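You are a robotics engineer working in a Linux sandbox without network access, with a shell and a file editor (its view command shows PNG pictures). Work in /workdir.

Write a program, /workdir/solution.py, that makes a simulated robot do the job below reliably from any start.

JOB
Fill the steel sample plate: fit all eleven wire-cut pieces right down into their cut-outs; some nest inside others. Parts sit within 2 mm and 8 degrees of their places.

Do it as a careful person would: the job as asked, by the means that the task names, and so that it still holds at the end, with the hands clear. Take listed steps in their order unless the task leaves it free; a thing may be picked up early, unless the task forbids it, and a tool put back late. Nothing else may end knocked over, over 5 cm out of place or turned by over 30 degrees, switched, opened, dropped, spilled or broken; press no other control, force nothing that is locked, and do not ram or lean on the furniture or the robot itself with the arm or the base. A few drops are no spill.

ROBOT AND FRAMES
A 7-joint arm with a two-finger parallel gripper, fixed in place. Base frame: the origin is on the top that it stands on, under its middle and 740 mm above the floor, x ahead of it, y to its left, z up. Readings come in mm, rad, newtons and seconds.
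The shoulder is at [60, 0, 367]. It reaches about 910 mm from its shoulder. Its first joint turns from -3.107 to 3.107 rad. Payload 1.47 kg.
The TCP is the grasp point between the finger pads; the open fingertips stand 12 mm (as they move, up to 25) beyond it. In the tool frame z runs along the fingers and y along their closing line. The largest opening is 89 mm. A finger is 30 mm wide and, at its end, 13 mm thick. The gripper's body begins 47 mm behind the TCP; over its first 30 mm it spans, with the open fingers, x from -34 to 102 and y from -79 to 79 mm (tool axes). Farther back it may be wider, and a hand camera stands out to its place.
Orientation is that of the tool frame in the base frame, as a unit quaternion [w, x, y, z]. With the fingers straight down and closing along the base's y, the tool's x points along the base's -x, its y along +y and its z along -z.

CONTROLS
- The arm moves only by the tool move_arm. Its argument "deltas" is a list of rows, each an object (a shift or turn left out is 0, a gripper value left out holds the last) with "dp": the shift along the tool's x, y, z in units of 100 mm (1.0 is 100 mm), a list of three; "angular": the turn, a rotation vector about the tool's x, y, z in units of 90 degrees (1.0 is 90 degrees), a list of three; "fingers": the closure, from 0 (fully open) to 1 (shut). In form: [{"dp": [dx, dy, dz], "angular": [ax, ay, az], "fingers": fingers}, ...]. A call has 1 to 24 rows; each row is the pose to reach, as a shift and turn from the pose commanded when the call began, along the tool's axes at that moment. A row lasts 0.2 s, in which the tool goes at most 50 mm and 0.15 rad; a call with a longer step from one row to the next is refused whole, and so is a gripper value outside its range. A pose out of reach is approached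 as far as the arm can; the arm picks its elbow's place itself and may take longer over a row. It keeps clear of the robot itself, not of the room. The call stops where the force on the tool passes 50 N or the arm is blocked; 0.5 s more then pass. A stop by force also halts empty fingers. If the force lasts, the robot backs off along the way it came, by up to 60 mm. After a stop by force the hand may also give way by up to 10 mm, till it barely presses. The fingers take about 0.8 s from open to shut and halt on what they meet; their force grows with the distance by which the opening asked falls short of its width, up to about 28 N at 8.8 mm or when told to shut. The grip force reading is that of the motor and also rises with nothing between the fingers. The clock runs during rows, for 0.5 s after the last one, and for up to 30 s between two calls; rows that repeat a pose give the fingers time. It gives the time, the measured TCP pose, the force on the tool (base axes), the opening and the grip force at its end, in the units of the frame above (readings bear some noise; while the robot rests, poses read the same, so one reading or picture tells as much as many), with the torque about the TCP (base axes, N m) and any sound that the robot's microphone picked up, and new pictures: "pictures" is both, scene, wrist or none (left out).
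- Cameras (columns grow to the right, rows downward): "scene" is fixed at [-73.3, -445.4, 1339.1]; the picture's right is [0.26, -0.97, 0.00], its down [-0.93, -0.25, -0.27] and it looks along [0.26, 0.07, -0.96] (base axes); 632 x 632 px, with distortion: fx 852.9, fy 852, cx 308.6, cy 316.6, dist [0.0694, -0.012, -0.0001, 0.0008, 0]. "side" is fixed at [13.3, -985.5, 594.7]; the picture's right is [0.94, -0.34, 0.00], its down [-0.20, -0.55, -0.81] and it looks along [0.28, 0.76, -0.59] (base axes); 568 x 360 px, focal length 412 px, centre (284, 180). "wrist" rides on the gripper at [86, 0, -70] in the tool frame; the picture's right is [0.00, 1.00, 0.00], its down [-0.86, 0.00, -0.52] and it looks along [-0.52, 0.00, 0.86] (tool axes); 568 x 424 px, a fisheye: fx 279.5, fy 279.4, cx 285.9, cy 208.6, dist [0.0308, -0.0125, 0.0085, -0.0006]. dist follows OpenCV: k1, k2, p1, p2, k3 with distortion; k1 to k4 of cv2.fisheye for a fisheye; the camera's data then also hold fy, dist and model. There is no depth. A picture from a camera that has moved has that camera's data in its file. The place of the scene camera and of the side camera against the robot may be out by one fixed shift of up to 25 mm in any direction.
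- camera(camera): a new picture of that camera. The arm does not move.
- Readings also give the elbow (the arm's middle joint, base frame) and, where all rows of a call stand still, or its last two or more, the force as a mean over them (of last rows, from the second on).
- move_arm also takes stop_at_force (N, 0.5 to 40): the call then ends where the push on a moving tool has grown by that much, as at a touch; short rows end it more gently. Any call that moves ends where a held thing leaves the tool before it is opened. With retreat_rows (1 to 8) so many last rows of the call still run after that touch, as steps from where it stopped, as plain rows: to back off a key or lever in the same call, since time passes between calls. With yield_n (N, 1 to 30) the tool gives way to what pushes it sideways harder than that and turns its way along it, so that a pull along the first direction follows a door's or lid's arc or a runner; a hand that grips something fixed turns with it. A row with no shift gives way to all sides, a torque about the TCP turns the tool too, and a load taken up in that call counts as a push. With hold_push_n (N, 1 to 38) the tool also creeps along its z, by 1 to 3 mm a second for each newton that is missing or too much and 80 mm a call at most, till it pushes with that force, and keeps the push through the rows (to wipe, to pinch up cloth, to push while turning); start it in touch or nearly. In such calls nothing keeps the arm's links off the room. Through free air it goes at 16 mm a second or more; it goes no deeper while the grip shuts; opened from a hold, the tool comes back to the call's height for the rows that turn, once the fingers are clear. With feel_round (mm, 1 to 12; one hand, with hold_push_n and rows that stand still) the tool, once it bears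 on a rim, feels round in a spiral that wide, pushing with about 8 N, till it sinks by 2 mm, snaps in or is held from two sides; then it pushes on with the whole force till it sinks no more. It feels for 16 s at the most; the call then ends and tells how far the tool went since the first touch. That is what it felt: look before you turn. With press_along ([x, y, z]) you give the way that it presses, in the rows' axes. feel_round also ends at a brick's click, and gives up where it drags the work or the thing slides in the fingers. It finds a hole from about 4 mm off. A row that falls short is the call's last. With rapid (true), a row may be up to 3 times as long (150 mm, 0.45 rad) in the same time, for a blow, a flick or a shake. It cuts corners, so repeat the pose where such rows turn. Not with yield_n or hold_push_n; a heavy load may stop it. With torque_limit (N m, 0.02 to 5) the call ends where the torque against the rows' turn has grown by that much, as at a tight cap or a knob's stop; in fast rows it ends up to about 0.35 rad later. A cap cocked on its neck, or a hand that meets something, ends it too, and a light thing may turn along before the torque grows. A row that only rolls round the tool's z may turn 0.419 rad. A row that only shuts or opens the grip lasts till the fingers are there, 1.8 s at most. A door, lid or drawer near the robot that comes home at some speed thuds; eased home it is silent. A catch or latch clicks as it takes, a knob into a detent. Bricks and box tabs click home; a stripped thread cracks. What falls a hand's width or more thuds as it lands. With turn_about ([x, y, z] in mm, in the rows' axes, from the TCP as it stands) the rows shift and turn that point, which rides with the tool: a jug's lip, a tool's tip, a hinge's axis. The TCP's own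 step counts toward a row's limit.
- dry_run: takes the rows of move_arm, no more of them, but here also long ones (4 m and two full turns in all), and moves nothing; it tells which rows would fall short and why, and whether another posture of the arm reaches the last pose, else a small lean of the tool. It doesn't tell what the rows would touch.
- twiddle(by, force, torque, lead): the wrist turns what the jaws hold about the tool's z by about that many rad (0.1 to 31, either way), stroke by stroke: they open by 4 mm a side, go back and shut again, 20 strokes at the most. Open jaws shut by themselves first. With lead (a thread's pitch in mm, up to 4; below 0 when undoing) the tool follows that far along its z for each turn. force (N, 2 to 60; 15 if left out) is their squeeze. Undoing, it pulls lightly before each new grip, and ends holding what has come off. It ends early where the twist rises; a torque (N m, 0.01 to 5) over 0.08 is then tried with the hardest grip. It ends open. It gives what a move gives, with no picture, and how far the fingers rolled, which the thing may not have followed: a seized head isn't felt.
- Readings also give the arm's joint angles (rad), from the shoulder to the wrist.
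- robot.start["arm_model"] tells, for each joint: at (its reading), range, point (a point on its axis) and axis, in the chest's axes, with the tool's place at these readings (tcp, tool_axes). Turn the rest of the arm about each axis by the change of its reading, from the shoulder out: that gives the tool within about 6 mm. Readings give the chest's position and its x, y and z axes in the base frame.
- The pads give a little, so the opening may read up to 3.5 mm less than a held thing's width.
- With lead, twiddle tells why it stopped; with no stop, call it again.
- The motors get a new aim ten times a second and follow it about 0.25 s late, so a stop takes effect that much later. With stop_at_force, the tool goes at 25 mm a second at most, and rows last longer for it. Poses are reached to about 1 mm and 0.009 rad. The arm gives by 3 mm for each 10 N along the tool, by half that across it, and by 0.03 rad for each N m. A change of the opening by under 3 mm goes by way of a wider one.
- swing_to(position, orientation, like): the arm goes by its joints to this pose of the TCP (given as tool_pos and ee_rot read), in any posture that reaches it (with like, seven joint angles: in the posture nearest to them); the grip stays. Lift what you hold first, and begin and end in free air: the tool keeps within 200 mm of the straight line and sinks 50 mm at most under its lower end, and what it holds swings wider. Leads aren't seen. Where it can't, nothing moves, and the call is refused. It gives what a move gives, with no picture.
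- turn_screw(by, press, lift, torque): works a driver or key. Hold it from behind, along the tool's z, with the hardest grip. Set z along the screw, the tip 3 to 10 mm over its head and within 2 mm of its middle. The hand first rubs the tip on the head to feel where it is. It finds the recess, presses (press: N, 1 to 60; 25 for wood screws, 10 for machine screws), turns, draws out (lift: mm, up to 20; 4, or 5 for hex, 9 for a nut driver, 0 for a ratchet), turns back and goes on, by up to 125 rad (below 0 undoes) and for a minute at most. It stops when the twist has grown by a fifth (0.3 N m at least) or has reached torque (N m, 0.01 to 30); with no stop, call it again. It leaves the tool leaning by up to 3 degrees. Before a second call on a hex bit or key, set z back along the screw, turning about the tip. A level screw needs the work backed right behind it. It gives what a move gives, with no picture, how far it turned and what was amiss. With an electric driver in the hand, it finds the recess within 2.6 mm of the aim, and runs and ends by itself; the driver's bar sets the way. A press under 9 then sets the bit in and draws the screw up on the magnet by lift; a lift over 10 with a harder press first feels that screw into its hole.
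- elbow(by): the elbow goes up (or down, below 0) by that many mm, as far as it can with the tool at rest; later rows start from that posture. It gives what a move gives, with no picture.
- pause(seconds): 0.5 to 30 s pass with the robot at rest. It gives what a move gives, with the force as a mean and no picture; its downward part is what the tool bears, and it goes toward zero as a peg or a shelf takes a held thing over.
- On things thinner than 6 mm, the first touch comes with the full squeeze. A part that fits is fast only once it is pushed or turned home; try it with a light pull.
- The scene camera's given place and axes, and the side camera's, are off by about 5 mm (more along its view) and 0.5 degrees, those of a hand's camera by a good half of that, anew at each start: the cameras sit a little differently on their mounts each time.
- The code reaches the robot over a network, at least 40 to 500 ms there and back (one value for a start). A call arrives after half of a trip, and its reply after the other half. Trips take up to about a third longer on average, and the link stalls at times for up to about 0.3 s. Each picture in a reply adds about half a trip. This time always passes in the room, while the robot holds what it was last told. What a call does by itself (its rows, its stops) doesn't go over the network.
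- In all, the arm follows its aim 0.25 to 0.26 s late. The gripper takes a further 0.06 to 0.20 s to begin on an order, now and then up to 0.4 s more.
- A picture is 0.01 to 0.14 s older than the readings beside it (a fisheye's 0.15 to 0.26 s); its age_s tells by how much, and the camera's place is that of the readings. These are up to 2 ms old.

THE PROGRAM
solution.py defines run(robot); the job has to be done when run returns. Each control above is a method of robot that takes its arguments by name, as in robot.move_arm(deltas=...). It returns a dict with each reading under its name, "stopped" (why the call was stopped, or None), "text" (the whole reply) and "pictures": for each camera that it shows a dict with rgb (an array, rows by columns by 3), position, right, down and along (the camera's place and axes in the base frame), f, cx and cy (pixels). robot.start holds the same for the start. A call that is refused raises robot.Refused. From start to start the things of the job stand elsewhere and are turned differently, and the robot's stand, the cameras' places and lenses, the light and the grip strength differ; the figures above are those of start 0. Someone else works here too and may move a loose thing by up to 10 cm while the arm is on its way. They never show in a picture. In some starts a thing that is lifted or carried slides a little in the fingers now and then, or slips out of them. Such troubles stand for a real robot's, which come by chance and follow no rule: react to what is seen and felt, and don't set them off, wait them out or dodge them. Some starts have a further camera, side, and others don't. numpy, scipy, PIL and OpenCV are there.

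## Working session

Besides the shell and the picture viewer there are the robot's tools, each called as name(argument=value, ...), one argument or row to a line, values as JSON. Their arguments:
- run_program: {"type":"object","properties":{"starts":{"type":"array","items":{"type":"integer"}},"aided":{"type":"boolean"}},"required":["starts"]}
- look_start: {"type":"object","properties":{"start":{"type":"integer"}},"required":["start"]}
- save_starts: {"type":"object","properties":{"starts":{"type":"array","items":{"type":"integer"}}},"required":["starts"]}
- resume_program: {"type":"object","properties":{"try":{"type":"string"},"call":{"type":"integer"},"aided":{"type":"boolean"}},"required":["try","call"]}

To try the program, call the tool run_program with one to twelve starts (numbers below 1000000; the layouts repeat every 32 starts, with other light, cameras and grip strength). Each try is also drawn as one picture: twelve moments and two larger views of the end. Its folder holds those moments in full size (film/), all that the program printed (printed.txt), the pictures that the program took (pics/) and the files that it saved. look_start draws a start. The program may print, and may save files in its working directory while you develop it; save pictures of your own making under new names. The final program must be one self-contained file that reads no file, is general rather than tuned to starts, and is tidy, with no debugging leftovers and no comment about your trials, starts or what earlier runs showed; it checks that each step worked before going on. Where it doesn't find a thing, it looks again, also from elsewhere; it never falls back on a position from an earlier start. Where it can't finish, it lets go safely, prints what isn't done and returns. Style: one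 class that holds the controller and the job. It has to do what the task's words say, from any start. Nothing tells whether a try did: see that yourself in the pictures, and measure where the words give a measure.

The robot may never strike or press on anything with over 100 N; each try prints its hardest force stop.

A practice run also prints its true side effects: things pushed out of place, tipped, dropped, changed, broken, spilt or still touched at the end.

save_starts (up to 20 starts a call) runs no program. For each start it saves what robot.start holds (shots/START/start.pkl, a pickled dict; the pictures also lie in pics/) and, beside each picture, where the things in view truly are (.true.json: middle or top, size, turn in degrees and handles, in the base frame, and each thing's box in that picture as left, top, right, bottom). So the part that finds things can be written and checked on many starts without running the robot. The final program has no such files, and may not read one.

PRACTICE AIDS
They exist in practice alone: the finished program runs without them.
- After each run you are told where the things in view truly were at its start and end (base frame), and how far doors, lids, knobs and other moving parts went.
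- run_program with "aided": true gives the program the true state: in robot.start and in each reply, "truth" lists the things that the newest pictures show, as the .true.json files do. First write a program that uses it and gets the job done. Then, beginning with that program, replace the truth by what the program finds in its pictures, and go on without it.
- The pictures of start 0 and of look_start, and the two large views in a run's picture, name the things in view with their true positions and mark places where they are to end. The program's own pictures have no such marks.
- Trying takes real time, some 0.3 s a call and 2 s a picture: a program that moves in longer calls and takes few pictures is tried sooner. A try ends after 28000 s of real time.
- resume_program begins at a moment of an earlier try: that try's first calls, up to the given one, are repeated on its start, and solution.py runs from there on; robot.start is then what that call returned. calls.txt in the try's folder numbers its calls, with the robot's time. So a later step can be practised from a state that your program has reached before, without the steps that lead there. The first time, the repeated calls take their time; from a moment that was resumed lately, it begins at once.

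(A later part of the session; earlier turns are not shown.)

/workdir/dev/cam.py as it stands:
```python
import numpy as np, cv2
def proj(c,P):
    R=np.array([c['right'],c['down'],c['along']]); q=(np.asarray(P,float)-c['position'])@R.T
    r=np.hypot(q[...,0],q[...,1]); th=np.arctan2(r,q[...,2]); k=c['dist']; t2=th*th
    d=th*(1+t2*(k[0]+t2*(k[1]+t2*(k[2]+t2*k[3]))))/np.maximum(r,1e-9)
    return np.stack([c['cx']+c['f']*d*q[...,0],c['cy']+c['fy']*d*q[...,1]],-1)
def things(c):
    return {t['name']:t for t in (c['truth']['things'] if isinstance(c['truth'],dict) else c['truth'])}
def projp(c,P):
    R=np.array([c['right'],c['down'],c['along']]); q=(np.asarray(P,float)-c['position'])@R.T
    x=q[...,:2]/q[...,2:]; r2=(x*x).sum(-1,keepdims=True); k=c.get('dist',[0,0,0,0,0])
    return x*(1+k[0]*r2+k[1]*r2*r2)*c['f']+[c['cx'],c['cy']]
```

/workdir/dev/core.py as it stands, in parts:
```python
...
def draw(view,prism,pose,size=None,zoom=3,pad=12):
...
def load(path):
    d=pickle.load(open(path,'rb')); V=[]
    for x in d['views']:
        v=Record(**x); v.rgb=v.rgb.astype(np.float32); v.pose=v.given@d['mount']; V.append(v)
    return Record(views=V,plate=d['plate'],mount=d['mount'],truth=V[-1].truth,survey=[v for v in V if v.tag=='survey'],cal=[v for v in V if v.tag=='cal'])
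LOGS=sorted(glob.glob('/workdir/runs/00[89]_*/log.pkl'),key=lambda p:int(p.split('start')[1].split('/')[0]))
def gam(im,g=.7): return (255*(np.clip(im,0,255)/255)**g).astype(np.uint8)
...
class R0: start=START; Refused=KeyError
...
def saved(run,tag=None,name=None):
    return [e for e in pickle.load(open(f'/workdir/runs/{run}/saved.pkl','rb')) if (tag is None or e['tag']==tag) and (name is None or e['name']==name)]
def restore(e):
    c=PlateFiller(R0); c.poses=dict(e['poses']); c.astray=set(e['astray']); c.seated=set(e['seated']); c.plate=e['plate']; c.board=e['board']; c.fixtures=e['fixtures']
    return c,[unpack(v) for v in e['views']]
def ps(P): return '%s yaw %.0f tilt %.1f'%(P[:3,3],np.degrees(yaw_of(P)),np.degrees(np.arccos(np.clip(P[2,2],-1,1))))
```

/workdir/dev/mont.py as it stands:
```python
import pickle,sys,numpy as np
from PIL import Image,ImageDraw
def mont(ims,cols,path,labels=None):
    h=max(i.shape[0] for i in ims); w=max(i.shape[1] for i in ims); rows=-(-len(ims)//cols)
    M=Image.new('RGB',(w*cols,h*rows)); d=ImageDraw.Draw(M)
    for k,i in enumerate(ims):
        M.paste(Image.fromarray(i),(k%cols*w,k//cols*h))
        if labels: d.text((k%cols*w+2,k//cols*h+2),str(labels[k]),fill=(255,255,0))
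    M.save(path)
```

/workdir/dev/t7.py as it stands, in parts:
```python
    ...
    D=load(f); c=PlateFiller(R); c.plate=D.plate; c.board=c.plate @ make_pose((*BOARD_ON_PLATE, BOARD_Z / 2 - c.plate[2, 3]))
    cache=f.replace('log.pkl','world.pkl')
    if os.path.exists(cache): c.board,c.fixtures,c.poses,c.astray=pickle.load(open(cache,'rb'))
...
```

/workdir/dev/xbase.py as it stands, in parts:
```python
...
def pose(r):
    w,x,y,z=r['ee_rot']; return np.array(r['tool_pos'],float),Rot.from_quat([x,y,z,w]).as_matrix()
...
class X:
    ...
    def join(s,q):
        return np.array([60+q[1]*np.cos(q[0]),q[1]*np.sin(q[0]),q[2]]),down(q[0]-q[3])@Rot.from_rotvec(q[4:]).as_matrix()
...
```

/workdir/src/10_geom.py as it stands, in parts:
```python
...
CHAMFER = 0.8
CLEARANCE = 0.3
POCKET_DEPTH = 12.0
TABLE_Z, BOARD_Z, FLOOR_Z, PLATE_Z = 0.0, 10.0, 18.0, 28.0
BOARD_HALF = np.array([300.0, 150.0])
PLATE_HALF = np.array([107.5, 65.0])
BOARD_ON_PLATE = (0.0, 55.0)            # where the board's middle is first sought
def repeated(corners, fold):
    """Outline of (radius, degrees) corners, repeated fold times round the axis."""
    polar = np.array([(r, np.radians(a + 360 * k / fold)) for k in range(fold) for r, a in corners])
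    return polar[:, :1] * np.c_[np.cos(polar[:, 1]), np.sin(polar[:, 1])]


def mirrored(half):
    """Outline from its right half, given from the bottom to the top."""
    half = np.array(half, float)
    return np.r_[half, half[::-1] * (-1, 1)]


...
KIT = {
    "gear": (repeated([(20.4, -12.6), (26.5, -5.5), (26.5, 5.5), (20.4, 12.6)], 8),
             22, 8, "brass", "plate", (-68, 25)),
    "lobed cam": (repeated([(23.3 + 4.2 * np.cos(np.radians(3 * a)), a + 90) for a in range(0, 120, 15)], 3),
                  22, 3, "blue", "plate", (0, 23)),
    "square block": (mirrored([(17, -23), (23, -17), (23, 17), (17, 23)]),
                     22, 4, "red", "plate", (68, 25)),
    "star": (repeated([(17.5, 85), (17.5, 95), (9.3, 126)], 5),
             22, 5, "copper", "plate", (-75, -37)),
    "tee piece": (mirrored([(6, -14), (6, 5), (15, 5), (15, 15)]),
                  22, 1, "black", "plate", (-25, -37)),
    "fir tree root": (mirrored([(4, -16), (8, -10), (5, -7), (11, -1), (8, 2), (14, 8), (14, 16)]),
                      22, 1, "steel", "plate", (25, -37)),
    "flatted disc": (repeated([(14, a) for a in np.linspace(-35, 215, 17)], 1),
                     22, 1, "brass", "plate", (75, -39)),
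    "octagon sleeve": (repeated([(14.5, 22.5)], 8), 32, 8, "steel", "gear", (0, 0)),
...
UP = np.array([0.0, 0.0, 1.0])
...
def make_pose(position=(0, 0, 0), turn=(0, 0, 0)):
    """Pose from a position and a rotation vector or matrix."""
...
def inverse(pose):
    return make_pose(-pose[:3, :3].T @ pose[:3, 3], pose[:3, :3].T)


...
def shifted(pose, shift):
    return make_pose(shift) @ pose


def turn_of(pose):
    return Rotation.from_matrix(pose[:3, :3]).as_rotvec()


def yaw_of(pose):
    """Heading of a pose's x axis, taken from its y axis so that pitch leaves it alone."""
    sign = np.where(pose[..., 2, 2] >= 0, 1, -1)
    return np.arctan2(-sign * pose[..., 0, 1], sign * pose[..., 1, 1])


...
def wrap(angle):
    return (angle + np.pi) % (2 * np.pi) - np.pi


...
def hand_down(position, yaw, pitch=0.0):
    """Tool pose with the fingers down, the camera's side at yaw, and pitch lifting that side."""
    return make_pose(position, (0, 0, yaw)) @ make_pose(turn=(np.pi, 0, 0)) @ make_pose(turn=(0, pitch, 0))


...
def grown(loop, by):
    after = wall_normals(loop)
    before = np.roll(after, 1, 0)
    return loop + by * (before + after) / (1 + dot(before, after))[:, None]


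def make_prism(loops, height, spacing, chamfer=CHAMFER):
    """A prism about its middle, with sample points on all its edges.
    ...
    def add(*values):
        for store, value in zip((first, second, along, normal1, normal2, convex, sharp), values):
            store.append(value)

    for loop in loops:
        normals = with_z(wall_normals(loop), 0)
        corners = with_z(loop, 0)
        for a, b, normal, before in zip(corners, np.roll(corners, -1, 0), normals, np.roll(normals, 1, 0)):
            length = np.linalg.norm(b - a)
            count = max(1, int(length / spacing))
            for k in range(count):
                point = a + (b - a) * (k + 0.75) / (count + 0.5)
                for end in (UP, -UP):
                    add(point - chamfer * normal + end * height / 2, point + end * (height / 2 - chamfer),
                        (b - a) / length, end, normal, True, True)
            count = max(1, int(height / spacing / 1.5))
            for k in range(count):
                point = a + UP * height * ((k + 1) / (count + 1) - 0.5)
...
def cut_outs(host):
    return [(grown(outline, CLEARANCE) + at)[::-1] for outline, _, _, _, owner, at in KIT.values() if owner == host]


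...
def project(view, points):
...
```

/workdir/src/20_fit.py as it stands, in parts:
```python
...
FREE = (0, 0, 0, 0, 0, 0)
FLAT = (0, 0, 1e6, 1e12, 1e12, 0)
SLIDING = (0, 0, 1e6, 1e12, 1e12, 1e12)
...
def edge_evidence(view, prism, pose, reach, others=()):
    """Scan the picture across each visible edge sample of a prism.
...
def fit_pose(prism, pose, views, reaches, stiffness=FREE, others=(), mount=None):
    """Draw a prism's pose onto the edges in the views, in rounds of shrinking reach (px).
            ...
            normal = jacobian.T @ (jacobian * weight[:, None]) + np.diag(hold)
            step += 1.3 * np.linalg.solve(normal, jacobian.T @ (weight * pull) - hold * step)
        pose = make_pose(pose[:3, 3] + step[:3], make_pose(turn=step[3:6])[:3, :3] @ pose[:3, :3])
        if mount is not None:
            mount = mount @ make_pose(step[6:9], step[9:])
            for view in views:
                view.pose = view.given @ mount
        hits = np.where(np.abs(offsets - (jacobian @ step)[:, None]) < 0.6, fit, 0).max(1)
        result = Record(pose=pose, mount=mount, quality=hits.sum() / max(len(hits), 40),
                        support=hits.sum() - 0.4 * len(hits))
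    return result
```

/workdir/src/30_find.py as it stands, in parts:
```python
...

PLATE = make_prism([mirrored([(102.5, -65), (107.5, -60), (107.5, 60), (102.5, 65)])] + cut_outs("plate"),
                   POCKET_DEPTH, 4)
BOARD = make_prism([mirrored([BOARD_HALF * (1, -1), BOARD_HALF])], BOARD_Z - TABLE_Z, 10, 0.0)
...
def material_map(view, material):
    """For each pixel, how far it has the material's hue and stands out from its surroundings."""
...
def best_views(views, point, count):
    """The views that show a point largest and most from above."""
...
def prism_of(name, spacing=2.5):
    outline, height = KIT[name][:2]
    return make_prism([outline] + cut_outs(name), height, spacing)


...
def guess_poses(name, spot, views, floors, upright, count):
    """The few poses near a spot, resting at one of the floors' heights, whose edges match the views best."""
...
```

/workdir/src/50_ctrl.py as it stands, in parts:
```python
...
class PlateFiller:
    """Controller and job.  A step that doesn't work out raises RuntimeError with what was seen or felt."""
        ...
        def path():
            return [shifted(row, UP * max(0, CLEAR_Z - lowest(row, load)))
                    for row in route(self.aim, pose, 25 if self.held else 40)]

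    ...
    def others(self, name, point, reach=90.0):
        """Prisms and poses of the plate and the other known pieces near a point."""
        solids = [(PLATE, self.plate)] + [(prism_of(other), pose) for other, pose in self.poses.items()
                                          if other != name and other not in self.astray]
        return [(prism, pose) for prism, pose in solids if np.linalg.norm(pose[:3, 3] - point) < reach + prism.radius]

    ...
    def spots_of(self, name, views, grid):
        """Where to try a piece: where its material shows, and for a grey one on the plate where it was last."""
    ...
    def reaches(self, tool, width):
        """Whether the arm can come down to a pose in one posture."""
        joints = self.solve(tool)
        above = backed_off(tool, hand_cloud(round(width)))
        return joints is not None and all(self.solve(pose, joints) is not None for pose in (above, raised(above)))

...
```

```bash
cd /workdir/dev && cat > t10.py <<'EOF'
from core import *
c=PlateFiller(R0)
print('pick side: rows pitch of the hand at the pick (lying), columns heading of top rel. to outward; radii feasible')
for p in (-45,45,55,65):
    grasp=hand_down((0,0,30),0,np.radians(p))  # in the piece's frame
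    row=[]
    for h in range(0,360,45):
        ok=[]
        for r in (300,350,400,450,500,550,600):
            res=False
            for spin in (0,np.pi):
                piece=make_pose((60+r,0,24),(0,0,np.radians(h)))@make_pose(turn=(0,np.pi/2,0))@make_pose(turn=(0,0,spin))
                t=piece@make_pose((0,0,5))@hand_down((0,0,0),0,np.radians(p))@make_pose((0,0,-24))
                if t[2,2]<0: res=c.reaches(t,27)
            ok.append('X' if res else '.')
        row.append(''.join(ok))
    print('%4d'%p,*row)
print('place side, yaw of camera rel. outward')
for p in (-32,45,55):
    row=[]
    for h in range(0,360,45):
        row.append(''.join('X' if c.reaches(hand_down((60+r,0,45),np.radians(h),np.radians(p)),27) else '.' for r in (300,350,400,450,500,550,600)))
    print('%4d'%p,*row)
EOF
export OMP_NUM_THREADS=1 OPENBLAS_NUM_THREADS=1; time python3 t10.py
```

```text
pick side: rows pitch of the hand at the pick (lying), columns heading of top rel. to outward; radii feasible
 -45 ....... ...XX.. ..XXXXX ....XXX ..XXXXX ....XXX ..XXXXX ...XX..
  45 XXXX... XXXXX.. XXXXXXX XXXXXXX ....... XXXXXXX XXXXXXX XXXXX..
  55 XXXXX.. XXXXXX. XXXXXXX XXXXXXX ....... XXXXXXX XXXXXXX XXXXXX.
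  65 XXXXXX. XXXXXXX XXXXXXX XXXXXXX ....... XXXXXXX XXXXXXX XXXXXXX
place side, yaw of camera rel. outward
 -32 XXXXXX. XXXXXXX XXXXXXX XXXXXXX ....... XXXXXXX XXXXXXX XXXXXXX
  45 ..XXXXX ....XXX ..XXXXX ...XXX. ....... ...XXX. ..XXXXX ....XXX
  55 ...XXXX .....XX ...XXXX ...XX.. ....... ...XX.. ...XXXX .....XX
real	0m9.824s
user	0m9.293s
sys	0m0.157s
```

```bash
cd /workdir/dev && cat > t11.py <<'EOF'
from core import *
E=[e for e in saved('010_start0','recognise') if len(e['name'])>3]
ims=[]
for e in E[:3]:
    c,V=restore(e); g=e['grid']; n=np.round(np.array([np.linalg.norm(g[1,0]-g[0,0]),np.linalg.norm(g[0,1]-g[0,0])])/3).astype(int)+1
    a,b=np.linspace(0,1,n[0])[:,None,None],np.linspace(0,1,n[1])[None,:,None]; grid=g[0,0]+a*(g[1,0]-g[0,0])+b*(g[0,1]-g[0,0])
    name='fir tree root'; sp=c.spots_of(name,V,grid); print(len(V),np.array(sp)[:6,:2].tolist())
    T=np.array([252,-659,11.]); near=best_views(V,T,4); print([np.round(v.pose[:3,3]-T).tolist() for v in near])
    spot=min(sp,key=lambda s:np.linalg.norm(s-T))
    for g_ in guess_poses(name,spot,near[:3],(0,10),False,6):
        f=fit_pose(prism_of(name),g_,near,(5,3,2),FREE); print('  ',ps(f.pose),'q%.2f s%.1f'%(f.quality,f.support))
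    P=make_pose((253.1,-659.1,10.9))
    for v in near[:3]: ims.append(draw(v,prism_of(name),f.pose,zoom=2.5,pad=25))
cv2.imwrite('/tmp/a.png',np.vstack([np.hstack(ims[k:k+5]+[ims[0]*0]*(5-len(ims[k:k+5]))) for k in range(0,len(ims),5)])[...,::-1])
EOF
export OMP_NUM_THREADS=1 OPENBLAS_NUM_THREADS=1; time python3 t11.py
```

```text
11 [[189.63169901880605, -278.3570945185474], [177.84920379672616, -521.3677379199046], [474.99945517850773, -689.1018373265067], [372.4812553645175, -110.19336553938695], [111.41960066163799, -41.427004258638476]]
[[-88.0, 27.0, 230.0], [143.0, 27.0, 231.0], [140.0, 177.0, 230.0]]
   [ 175.98 -516.25   29.98] yaw -22 tilt 80.6 q0.34 s-9.6
   [ 181.79 -522.14   32.32] yaw -66 tilt 69.2 q0.25 s-27.3
   [ 176.56 -515.99   31.65] yaw -43 tilt 66.0 q0.30 s-17.2
   [ 176.28 -518.69   32.37] yaw -47 tilt 71.3 q0.34 s-10.7
   [ 175.92 -525.62   35.  ] yaw 141 tilt 80.7 q0.33 s-13.1
   [ 180.96 -517.46   29.41] yaw -166 tilt 79.0 q0.30 s-11.8
11 [[177.92887582840575, -524.4922209660426], [475.22215716755943, -685.9533768847301], [372.17781050748005, -110.1392900290881], [111.05311552623424, -41.61269905192569], [471.6727040209863, -382.959315255859]]
[[-85.0, 30.0, 231.0], [141.0, 27.0, 232.0], [140.0, 178.0, 230.0]]
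   [ 180.43 -515.69   26.69] yaw 158 tilt 85.8 q0.31 s-10.6
   [ 177.33 -518.49   33.19] yaw -19 tilt 83.9 q0.33 s-9.0
   [ 169.11 -521.88   31.47] yaw 116 tilt 47.1 q0.31 s-13.5
   [ 171.77 -524.45   30.84] yaw 153 tilt 75.7 q0.39 s-1.3
   [ 174.76 -518.53   28.38] yaw -67 tilt 80.8 q0.30 s-15.2
   [ 180.53 -522.59   28.62] yaw 100 tilt 101.8 q0.34 s-7.1
11 [[522.9034092432569, 64.430926076172], [526.0628504216786, -706.5684370438235], [523.025006455489, -523.5690613507982], [522.9108539705363, 28.430926845949216], [523.0194229100293, -496.5690619281312]]
[[-208.0, -62.0, 231.0], [-208.0, 133.0, 232.0], [262.0, 132.0, 231.0]]
   [ 516.18 -702.4    14.49] yaw 158 tilt 93.7 q0.04 s-16.9
   [ 518.38 -697.18   18.46] yaw -10 tilt 51.0 q0.03 s-10.8
   [ 528.29 -697.44   21.53] yaw 10 tilt 53.7 q0.04 s-6.4
   [ 531.2  -699.76   18.13] yaw 0 tilt 71.9 q0.03 s-7.5
   [ 524.85 -713.69   27.7 ] yaw 45 tilt 57.1 q0.03 s-9.3
   [ 513.79 -715.53   21.64] yaw 10 tilt 60.0 q0.02 s-7.0
real	0m9.021s
user	0m8.601s
sys	0m0.538s
```

View /tmp/a.png

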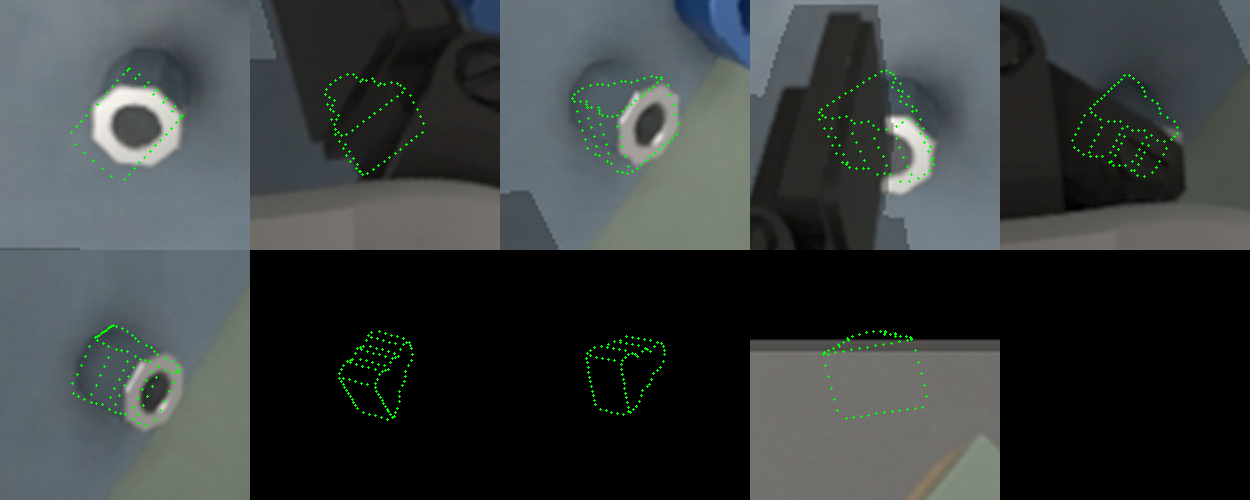

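```bash
cd /workdir/dev && cat > t12.py <<'EOF'
from core import *
E=[e for e in saved('010_start0','recognise') if len(e['name'])>3]
c,V=restore(E[0]); T=np.array([252,-659,11.]); near=best_views(V,T,4)
ims=[]
for v in near[:2]:
    m=material_map(v,'steel'); ims.append(np.hstack([gam(v.rgb),np.uint8(255*m)[...,None].repeat(3,2)]))
cv2.imwrite('/tmp/a.png',np.vstack(ims)[...,::-1])
EOF
python3 t12.py
```

```text
(no output)
```

View /tmp/a.png

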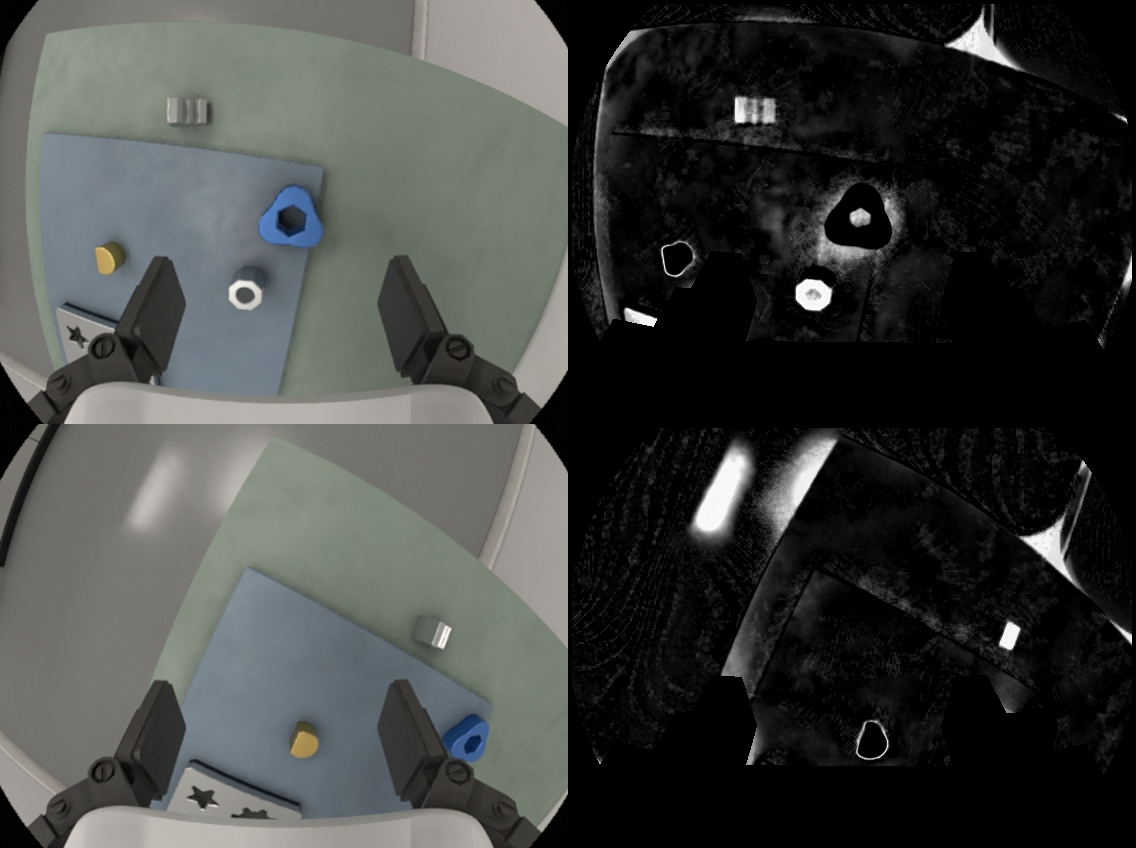

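```bash
cd /workdir && python3 -c "
import cv2,numpy as np
ims=[cv2.resize(cv2.imread(f'shots/{s}/pics/000_scene.png'),(200,200),interpolation=cv2.INTER_AREA) for s in range(40)]
cv2.imwrite('/tmp/a.png',np.vstack([np.hstack(ims[k:k+8]) for k in range(0,40,8)]))"; ls shots/0/pics
```

```text
000_scene.json
000_scene.png
000_scene.true.json
000_side.json
000_side.png
000_side.true.json
000_wrist.json
000_wrist.png
000_wrist.true.json
```

View /tmp/a.png

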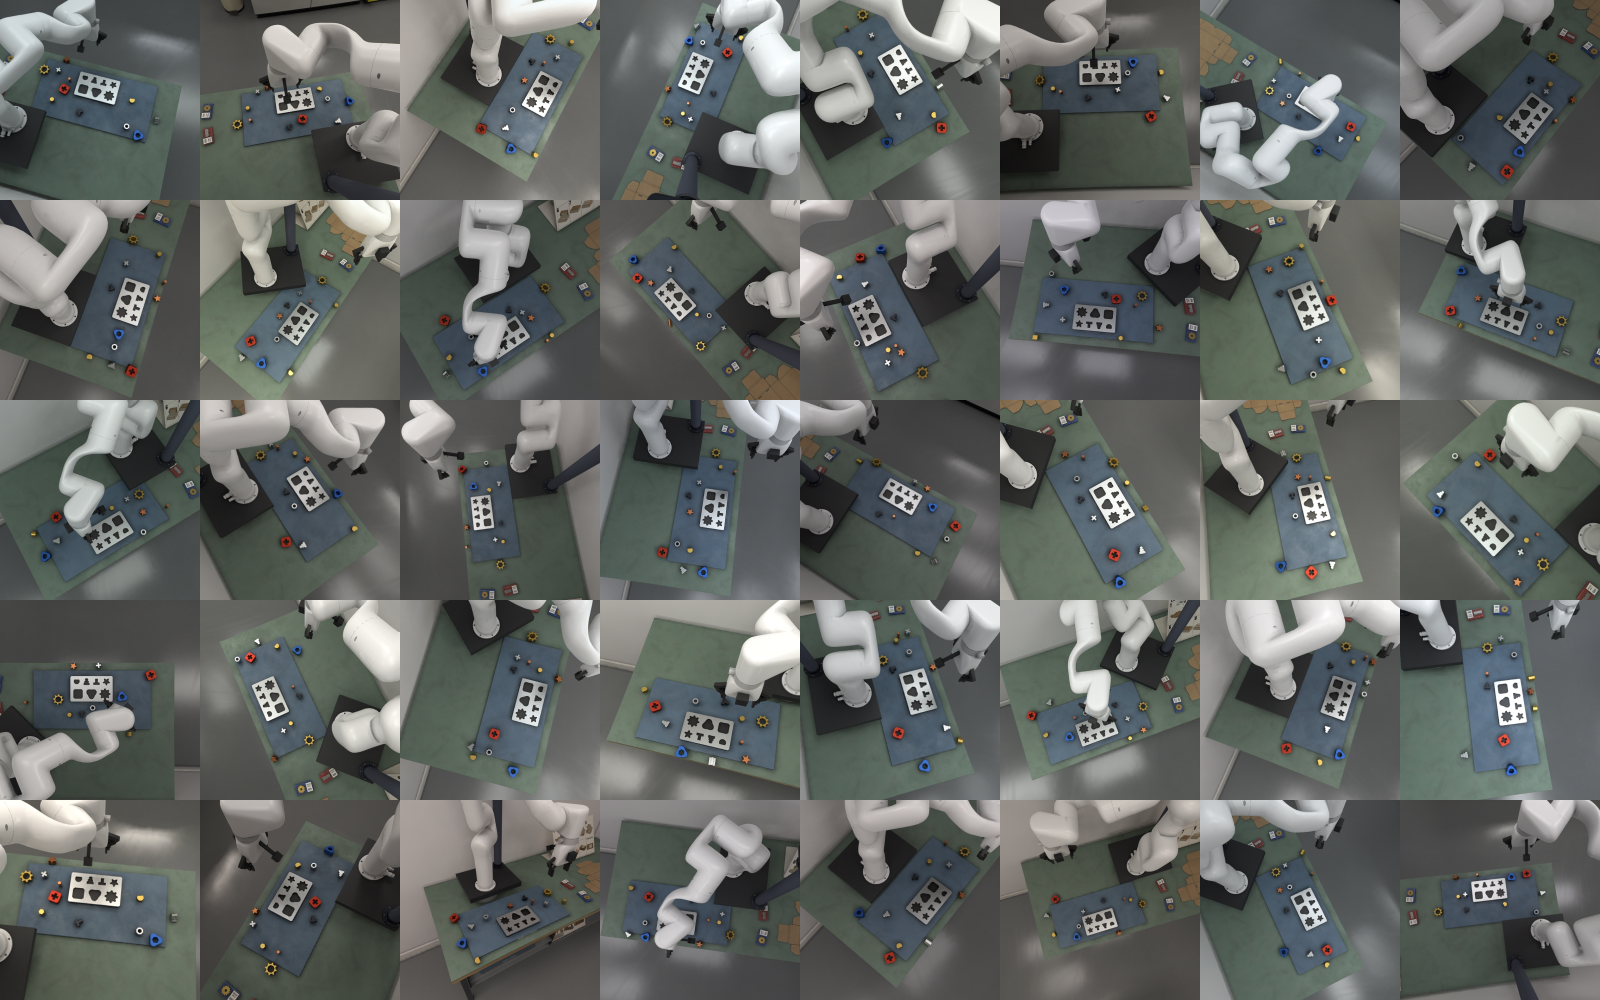

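```bash
cd /workdir && cp -r src dev/src_v1 && python3 - <<'EOF'
import re
def sub(path,a,b,n=1):
    s=open(path).read(); assert s.count(a)>=1,(path,a); open(path,'w').write(s.replace(a,b) if n==0 else s.replace(a,b,n))
g='src/10_geom.py'
sub(g,'POCKET_DEPTH = 12.0\nTABLE_Z, BOARD_Z, FLOOR_Z, PLATE_Z = 0.0, 10.0, 18.0, 28.0\n','TABLE_Z, BOARD_Z, FLOOR_Z, PLATE_Z = 0.0, 10.0, 18.0, 28.0\nPOCKET_DEPTH = PLATE_Z - FLOOR_Z\n')
sub(g,'count = max(1, int(length / spacing))','count = max(1, round(length / spacing))')
sub('src/20_fit.py','''quality=hits.sum() / max(len(hits), 40),
                        support=hits.sum() - 0.4 * len(hits))''','''quality=hits.sum() / max(len(hits), 15),
                        support=hits.sum() - 0.4 * len(hits))''')
EOF
cat > dev/t13.py <<'EOF'
from core import *
# in-hand and plate fits on saved hover views
for run in ('010_start1','010_start4','010_start0','010_start11'):
  seen=set()
  for e in saved(run,'sense'):
    if e['name'] in seen: continue
    seen.add(e['name'])
    c,(v,)=restore(e); c.plate=c.plate.copy(); c.plate[2,3]=PLATE_Z-POCKET_DEPTH/2
    local = Record(**{**vars(v), "pose": inverse(v.hand) @ v.pose}); prism=prism_of(e['name']); piece=inverse(e['grasp'])
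    A=fit_pose(prism,piece,[local],(4,3,2,2),SLIDING)
    B=max((fit_pose(prism,shifted(piece,UP*d),[local],(5,3,2,2),(1e6,0,0,1e12,0,1e12)) for d in (0,3,6)),key=lambda f:f.support)
    seat=c.seat(e['name']); P=fit_pose(PLATE,c.plate,[v],(4,3,2),FLAT,c.others(None,seat[:3,3])[1:]); d=(P.pose@inverse(c.plate)@seat)[:3,3]-seat[:3,3]
    d=v.hand[:3,:3].T@d
    print(run[-3:],'%-8s'%e['name'][:8],'A',A.pose[:2,3]-piece[:2,3],'q%.2f s%.0f'%(A.quality,A.support),'B',B.pose[1:3,3]-piece[1:3,3],'%.1f'%np.degrees(turn_of(B.pose@inverse(piece))[1]),'q%.2f s%.0f'%(B.quality,B.support),'plate',d[:2],'%.2f'%np.degrees(wrap(yaw_of(P.pose)-yaw_of(c.plate))),'q%.2f'%P.quality)
EOF
cd dev; export OMP_NUM_THREADS=1 OPENBLAS_NUM_THREADS=1; python3 t13.py | sed 's/  */ /g'
```

```text
rt1 gear A [0.15 0.06] q0.79 s81 B [0.06 0.01] -0.5 q0.79 s81 plate [ 0.32 -0.05] 0.01 q0.73
rt1 lobed ca A [0.35 0.08] q0.63 s28 B [0.04 0.07] -0.6 q0.64 s28 plate [-0.16 0.19] 0.08 q0.77
rt1 square b A [0.6 0.04] q0.29 s-17 B [0.11 6.08] -0.2 q0.76 s57 plate [ 0.15 -0.13] 0.12 q0.66
rt1 star A [-0.24 -0.06] q0.61 s16 B [-0.07 -0.22] 1.5 q0.66 s19 plate [1.11 0.24] 0.13 q0.55
rt1 tee piec A [0.48 0.25] q0.82 s22 B [0.21 0.52] -0.1 q0.84 s24 plate [0.37 0.29] -0.02 q0.69
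rt1 fir tree A [-0.08 0.23] q0.60 s15 B [ 0.22 -0.12] 0.3 q0.61 s16 plate [0.03 0.07] 0.19 q0.77
rt1 flatted A [0. 0.26] q0.85 s18 B [0.36 0.1 ] 1.1 q0.91 s20 plate [0.27 0.01] -0.01 q0.86
rt1 octagon A [0.14 0.02] q0.80 s31 B [0.01 0.16] 0.4 q0.81 s32 plate [0.06 0.52] 0.14 q0.70
rt1 hexagon A [ 0.37 -0. ] q0.85 s19 B [0.02 0.38] 0.3 q0.84 s19 plate [0. 0.21] 0.01 q0.91
rt1 cross A [ 0.13 -0.05] q0.69 s24 B [-0.03 0.14] 0.5 q0.69 s24 plate [-0.23 -0.1 ] 0.06 q0.66
rt1 round pi A [ 0.26 -0.34] q0.82 s14 B [-0.36 0.29] 1.0 q0.83 s14 plate [0.12 0.47] 0.05 q0.72
rt4 gear A [-0.24 -0.2 ] q0.75 s73 B [-0.18 -0.44] -0.6 q0.79 s81 plate [-0.27 0.14] 0.01 q0.76
rt4 lobed ca A [ 0.04 -0.1 ] q0.72 s39 B [-0.11 -0.05] 0.3 q0.74 s41 plate [-0.08 0.16] 0.02 q0.83
rt4 square b A [ 0.13 -0.22] q0.75 s52 B [-0.22 0.14] 0.3 q0.73 s49 plate [0.05 0.34] 0.06 q0.70
rt4 star A [ 0.07 -0.33] q0.62 s17 B [-0.32 0.02] 0.8 q0.60 s16 plate [ 1.33 -0.33] 0.12 q0.64
rt4 tee piec A [ 0.14 -0.31] q0.79 s21 B [-0.33 0.15] -0.6 q0.81 s23 plate [ 0.01 -0.22] -0.00 q0.73
rt4 fir tree A [ 0.4 -0.26] q0.80 s29 B [-0.26 0.44] 0.3 q0.82 s30 plate [-0.16 -0.13] -0.03 q0.83
rt4 flatted A [-0.35 -0.19] q0.97 s22 B [-0.13 -0.37] -0.2 q0.96 s21 plate [0.23 0.19] -0.00 q0.86
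rt4 octagon A [ 0.15 -0.2 ] q0.87 s36 B [-0.2 0.1] 0.1 q0.87 s36 plate [0.35 0.1 ] 0.06 q0.70
rt4 hexagon A [ 3.02 -0.26] q0.63 s10 B [-0.22 3.78] 1.8 q0.77 s15 plate [0.06 0.28] 0.05 q0.92
rt4 cross A [ 0.28 -0.19] q0.79 s33 B [-0.17 0.28] 1.3 q0.78 s32 plate [-0.26 0.55] -0.01 q0.67
rt4 round pi A [0.81 0.05] q0.83 s13 B [0.05 1. ] 0.8 q0.82 s13 plate [0.04 0.24] -0.03 q0.74
rt0 gear A [-0.15 0.07] q0.76 s75 B [ 0.07 -0.3 ] -0.4 q0.79 s80 plate [0.01 0.42] -0.08 q0.76
rt0 lobed ca A [ 0.14 -0.06] q0.71 s37 B [-0.06 0.04] 0.1 q0.69 s35 plate [-0.94 -0.28] -0.37 q0.78
rt0 square b A [0.15 0.04] q0.68 s41 B [0.03 0.21] 0.7 q0.72 s47 plate [ 0.11 -0.85] -0.34 q0.65
rt0 star A [-0.22 -0.03] q0.68 s20 B [ 0. -0.31] 0.4 q0.69 s21 plate [-0.52 0.16] -0.34 q0.69
rt0 tee piec A [-0.12 -0.11] q0.78 s21 B [-0.14 0. ] 1.0 q0.80 s22 plate [-0.09 1.07] 0.07 q0.71
rt0 flatted A [0.09 0.27] q0.88 s17 B [0.33 0.21] 1.3 q0.95 s20 plate [ 0.37 -0.2 ] -0.37 q0.75
rt0 octagon A [-0.42 -0.02] q0.78 s29 B [-0.01 -0.51] 0.1 q0.83 s33 plate [-0.69 1.24] -0.42 q0.68
rt0 hexagon A [ 0.44 -0.02] q0.85 s18 B [-0.09 0.24] 2.2 q0.87 s19 plate [-0.89 0.26] -0.29 q0.80
t11 gear A [ 0.42 -0.29] q0.76 s75 B [-0.27 0.32] -0.5 q0.72 s68 plate [ 0.12 -0.11] -0.00 q0.71
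t11 lobed ca A [-0.14 -0.3 ] q0.68 s34 B [-0.3 -0.3] -0.1 q0.72 s40 plate [-0.65 -0.11] -0.37 q0.74
t11 square b A [ 0.27 -0.19] q0.76 s54 B [-0.19 0.35] 0.4 q0.75 s53 plate [-0.11 0.29] -0.44 q0.59
t11 star A [ 0.11 -0.28] q0.68 s21 B [-0.28 0.1 ] 0.9 q0.67 s20 plate [-0.55 0.6 ] -0.04 q0.58
t11 tee piec A [ 0.46 -0.54] q0.70 s16 B [-0.5 0.74] 1.6 q0.75 s19 plate [-0.22 1. ] -0.04 q0.71
t11 flatted A [ 0.7 -0.33] q0.87 s18 B [-0.34 0.69] -0.8 q0.87 s18 plate [ 0.76 -0.38] -0.33 q0.78
```

```bash
cd /workdir/dev && cat > t14.py <<'EOF'
from core import *
ims=[]
for run in ('010_start1','010_start4'):
    e=saved(run,'sense','star')[0]; c,(v,)=restore(e); c.plate=c.plate.copy(); c.plate[2,3]=23
    seat=c.seat('star'); oth=c.others(None,seat[:3,3])[1:]
    ev=edge_evidence(v,PLATE,c.plate,4,oth)
    z=2.4; x0,y0=130,120
    im=cv2.resize(gam(v.rgb)[y0:y0+260,x0:x0+320],None,fx=z,fy=z,interpolation=cv2.INTER_CUBIC)
    for p,f in zip(project(v,ev.points),ev.fit):
        o=abs(ev.offsets[f.argmax()]); cv2.circle(im,tuple(np.int32(np.round((p-(x0,y0)+.5)*z-.5)).tolist()),1,(0,255,0) if o<1 else (255,0,0),-1)
    ims.append(im)
cv2.imwrite('/tmp/a.png',np.hstack(ims)[...,::-1])
EOF
python3 t14.py
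```

```text
(no output)
```

View /tmp/a.png

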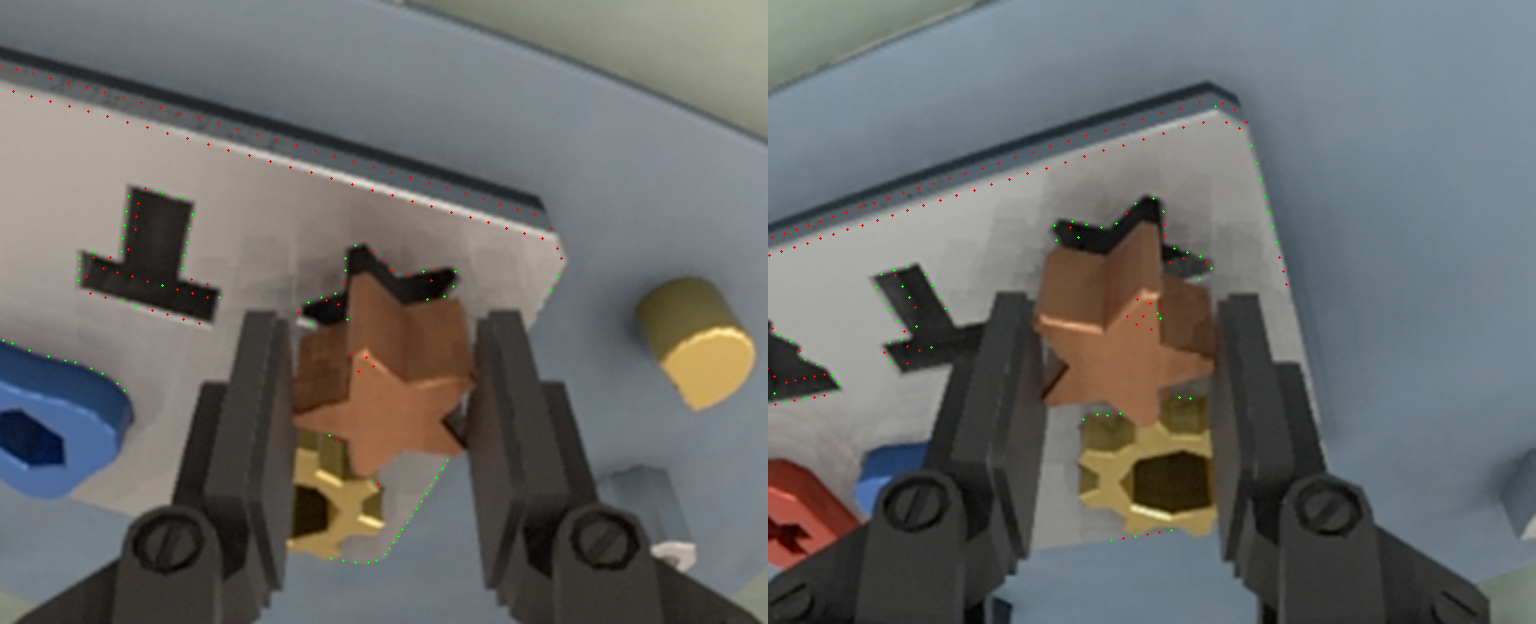

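```bash
cd /workdir/dev && cat > t15.py <<'EOF'
from core import *
holes=[n for n in KIT if KIT[n][4]=='plate']
def part(mask):
    d=dict(vars(PLATE))
    for k in ('first','second','along','normal1','normal2','convex','sharp'): d[k]=d[k][mask]
    return Record(**d)
mid=(PLATE.first+PLATE.second)/2
outer=(np.abs(mid[:,0])>101)|(np.abs(mid[:,1])>62)
INNER=part(~outer)
res={}
for f in LOGS:
    D=load(f); V=D.cal; P=D.plate.copy(); P[2,3]=23
    fit=fit_pose(INNER,P,V,(3,2,2),FLAT,mount=D.mount); P=fit.pose
    for lab,n in (('+x',(1,0)),('-x',(-1,0)),('+y',(0,1)),('-y',(0,-1))):
        m=outer&(PLATE.normal2[:,:2]@n>.99)&(PLATE.normal1[:,2]>.5)
        g=fit_pose(part(m),P,V,(5,3,2,2),SLIDING); res.setdefault(lab,[]).append([(inverse(P)@g.pose)[:2,3]@n,g.quality])
    for h in holes:
        m=~outer&(np.linalg.norm(mid[:,:2]-KIT[h][5],axis=1)<np.linalg.norm(KIT[h][0],axis=1).max()+1.5)
        g=fit_pose(part(m),P,V,(3,2,2),SLIDING); res.setdefault(h,[]).append([*(inverse(P)@g.pose)[:2,3],g.quality])
for k,v in res.items(): print(k,np.median(v,0),np.std(v,0))
EOF
export OMP_NUM_THREADS=1 OPENBLAS_NUM_THREADS=1; python3 t15.py; python3 -c "
import json
t=json.load(open('/workdir/shots/0/pics/000_scene.true.json')); t=t['things'] if isinstance(t,dict) else t
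for x in t: print({k:v for k,v in x.items() if k in ('name','size','centre','yaw','foot_top_z')})"
```

```text
+x [0.52 0.94] [0.16 0.04]
-x [0.38 0.95] [0.18 0.04]
+y [-0.47  0.98] [0.15 0.02]
-y [1.26 0.96] [0.09 0.03]
gear [-0.11  0.05  0.73] [0.06 0.03 0.03]
lobed cam [0.06 0.04 0.68] [0.06 0.06 0.03]
square block [ 0.11 -0.02  0.69] [0.07 0.07 0.05]
star [-0.12 -0.09  0.75] [0.07 0.05 0.02]
tee piece [-0.04 -0.07  0.71] [0.03 0.07 0.03]
fir tree root [-0.02  0.02  0.72] [0.05 0.05 0.03]
flatted disc [0.14 0.02 0.74] [0.1  0.06 0.04]
{'name': 'gear', 'centre': [359.0, -37.0, 21.0], 'size': [53.0, 53.0, 22.0], 'yaw': 16.0, 'foot_top_z': [10.0, 32.0]}
{'name': 'lobed cam', 'centre': [154.0, -583.0, 21.0], 'size': [51.0, 48.0, 22.0], 'yaw': -58.0, 'foot_top_z': [10.0, 32.0]}
{'name': 'square block', 'centre': [284.0, -168.0, 21.0], 'size': [46.0, 46.0, 22.0], 'yaw': -16.0, 'foot_top_z': [10.0, 32.0]}
{'name': 'star', 'centre': [445.0, -129.0, 16.0], 'size': [34.0, 32.0, 22.0], 'yaw': 26.0, 'foot_top_z': [-3.0, 34.0]}
{'name': 'tee piece', 'centre': [190.0, -280.0, 21.0], 'size': [30.0, 29.0, 22.0], 'yaw': 40.0, 'foot_top_z': [10.0, 32.0]}
{'name': 'fir tree root', 'centre': [252.0, -659.0, 11.0], 'size': [28.0, 32.0, 22.0], 'yaw': 9.0, 'foot_top_z': [-8.0, 29.0]}
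{'name': 'flatted disc', 'centre': [314.0, -518.0, 21.0], 'size': [28.0, 22.0, 22.0], 'yaw': 99.0, 'foot_top_z': [10.0, 32.0]}
{'name': 'octagon sleeve', 'centre': [178.0, -521.0, 26.0], 'size': [27.0, 27.0, 32.0], 'yaw': -85.0, 'foot_top_z': [10.0, 42.0]}
{'name': 'hexagon', 'centre': [213.0, -127.0, 26.0], 'size': [21.0, 24.0, 32.0], 'yaw': 112.0, 'foot_top_z': [10.0, 42.0]}
{'name': 'cross', 'centre': [373.0, -111.0, 26.0], 'size': [27.0, 27.0, 32.0], 'yaw': 157.0, 'foot_top_z': [10.0, 42.0]}
{'name': 'round pin', 'centre': [338.0, -182.0, 31.0], 'size': [14.0, 14.0, 42.0], 'yaw': -50.0, 'foot_top_z': [10.0, 52.0]}
{'name': 'sample plate', 'centre': [335.0, -330.0, 19.0], 'size': [215.0, 130.0, 18.0], 'yaw': 90.0, 'foot_top_z': [10.0, 28.0]}
{'name': 'sample kit board', 'centre': [280.0, -330.0, 5.0], 'size': [600.0, 300.0, 10.0], 'yaw': 90.0, 'foot_top_z': [0.0, 10.0]}
```

```bash
cd /workdir && python3 - <<'EOF'
def sub(path,a,b):
    s=open(path).read(); assert s.count(a)==1,(path,a); open(path,'w').write(s.replace(a,b))
g='src/10_geom.py'
for a,b in (('(-68, 25)','(-68, 26)'),('(0, 23))','(0, 24))'),('(68, 25)','(68, 26)'),('(-75, -37)','(-75, -36)'),('(-25, -37)','(-25, -36)'),('(25, -37)','(25, -36)'),('(75, -39)','(75, -38)')): sub(g,a,b)
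sub('src/30_find.py','''PLATE = make_prism([mirrored([(102.5, -65), (107.5, -60), (107.5, 60), (102.5, 65)])] + cut_outs("plate"),
                   POCKET_DEPTH, 4)''','''PLATE_OUTLINE = mirrored([(102.5, -65), (107.5, -60), (107.5, 60), (102.5, 65)])
PLATE = make_prism([grown(PLATE_OUTLINE, CHAMFER / 2)] + cut_outs("plate"), POCKET_DEPTH, 4)''')
EOF
cd dev && sed -i 's/P\[2,3\]=23/P[2,3]=23; P=P@make_pose((0,-1,0))/' t15.py && cat > t16.py <<'EOF'
from core import *
# cam outline from hover views and close views
data=[]
for run in ('010_start1','010_start4','010_start0','010_start11'):
    for e in saved(run,'sense','lobed cam')[:1]:
        c,(v,)=restore(e); data.append(([Record(**{**vars(v), "pose": inverse(v.hand) @ v.pose})],inverse(e['grasp']),SLIDING))
for f in LOGS:
    w=f.replace('log.pkl','world.pkl')
    D=load(f); vs=[v for v in D.views if v.tag=='lobed cam']
    if vs:
        import os
        if os.path.exists(w): data.append((vs,pickle.load(open(w,'rb'))[2]['lobed cam'],FREE))
print(len(data))
for a in (23.1,23.3,23.5,23.7):
  row=[]
  for b in (3.8,4.0,4.2,4.5):
    o=repeated([(a + b * np.cos(np.radians(3 * t)), t + 90) for t in range(0, 120, 15)], 3)
    pr=make_prism([o]+cut_outs('lobed cam'),22,2.5)
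    row.append(np.mean([fit_pose(pr,P,V,(3,2,2),st).quality for V,P,st in data]))
  print(a,np.round(row,3)*100,np.ptp(o,axis=0))
EOF
export OMP_NUM_THREADS=1 OPENBLAS_NUM_THREADS=1; (python3 t15.py > /tmp/15.txt &) ; python3 t16.py; sleep 20; cat /tmp/15.txt
```

```text
8
23.1 [69.  70.7 71.2 71.5] [50.77 47.61]
23.3 [73.4 75.6 76.6 76.5] [51.16 47.98]
23.5 [75.8 78.4 79.8 78.6] [51.55 48.35]
23.7 [76.6 79.  79.6 76.7] [51.93 48.72]
+x [0.11 0.95] [0.16 0.04]
-x [-0.03  0.95] [0.18 0.04]
+y [0.13 0.98] [0.15 0.02]
-y [-0.14  0.96] [0.09 0.03]
gear [-0.11  0.05  0.73] [0.06 0.03 0.03]
lobed cam [0.06 0.04 0.68] [0.06 0.06 0.03]
square block [ 0.11 -0.02  0.69] [0.07 0.07 0.05]
star [-0.12 -0.09  0.75] [0.07 0.05 0.02]
tee piece [-0.04 -0.07  0.71] [0.03 0.07 0.03]
fir tree root [-0.02  0.02  0.72] [0.05 0.05 0.03]
flatted disc [0.14 0.01 0.74] [0.1  0.06 0.04]
```

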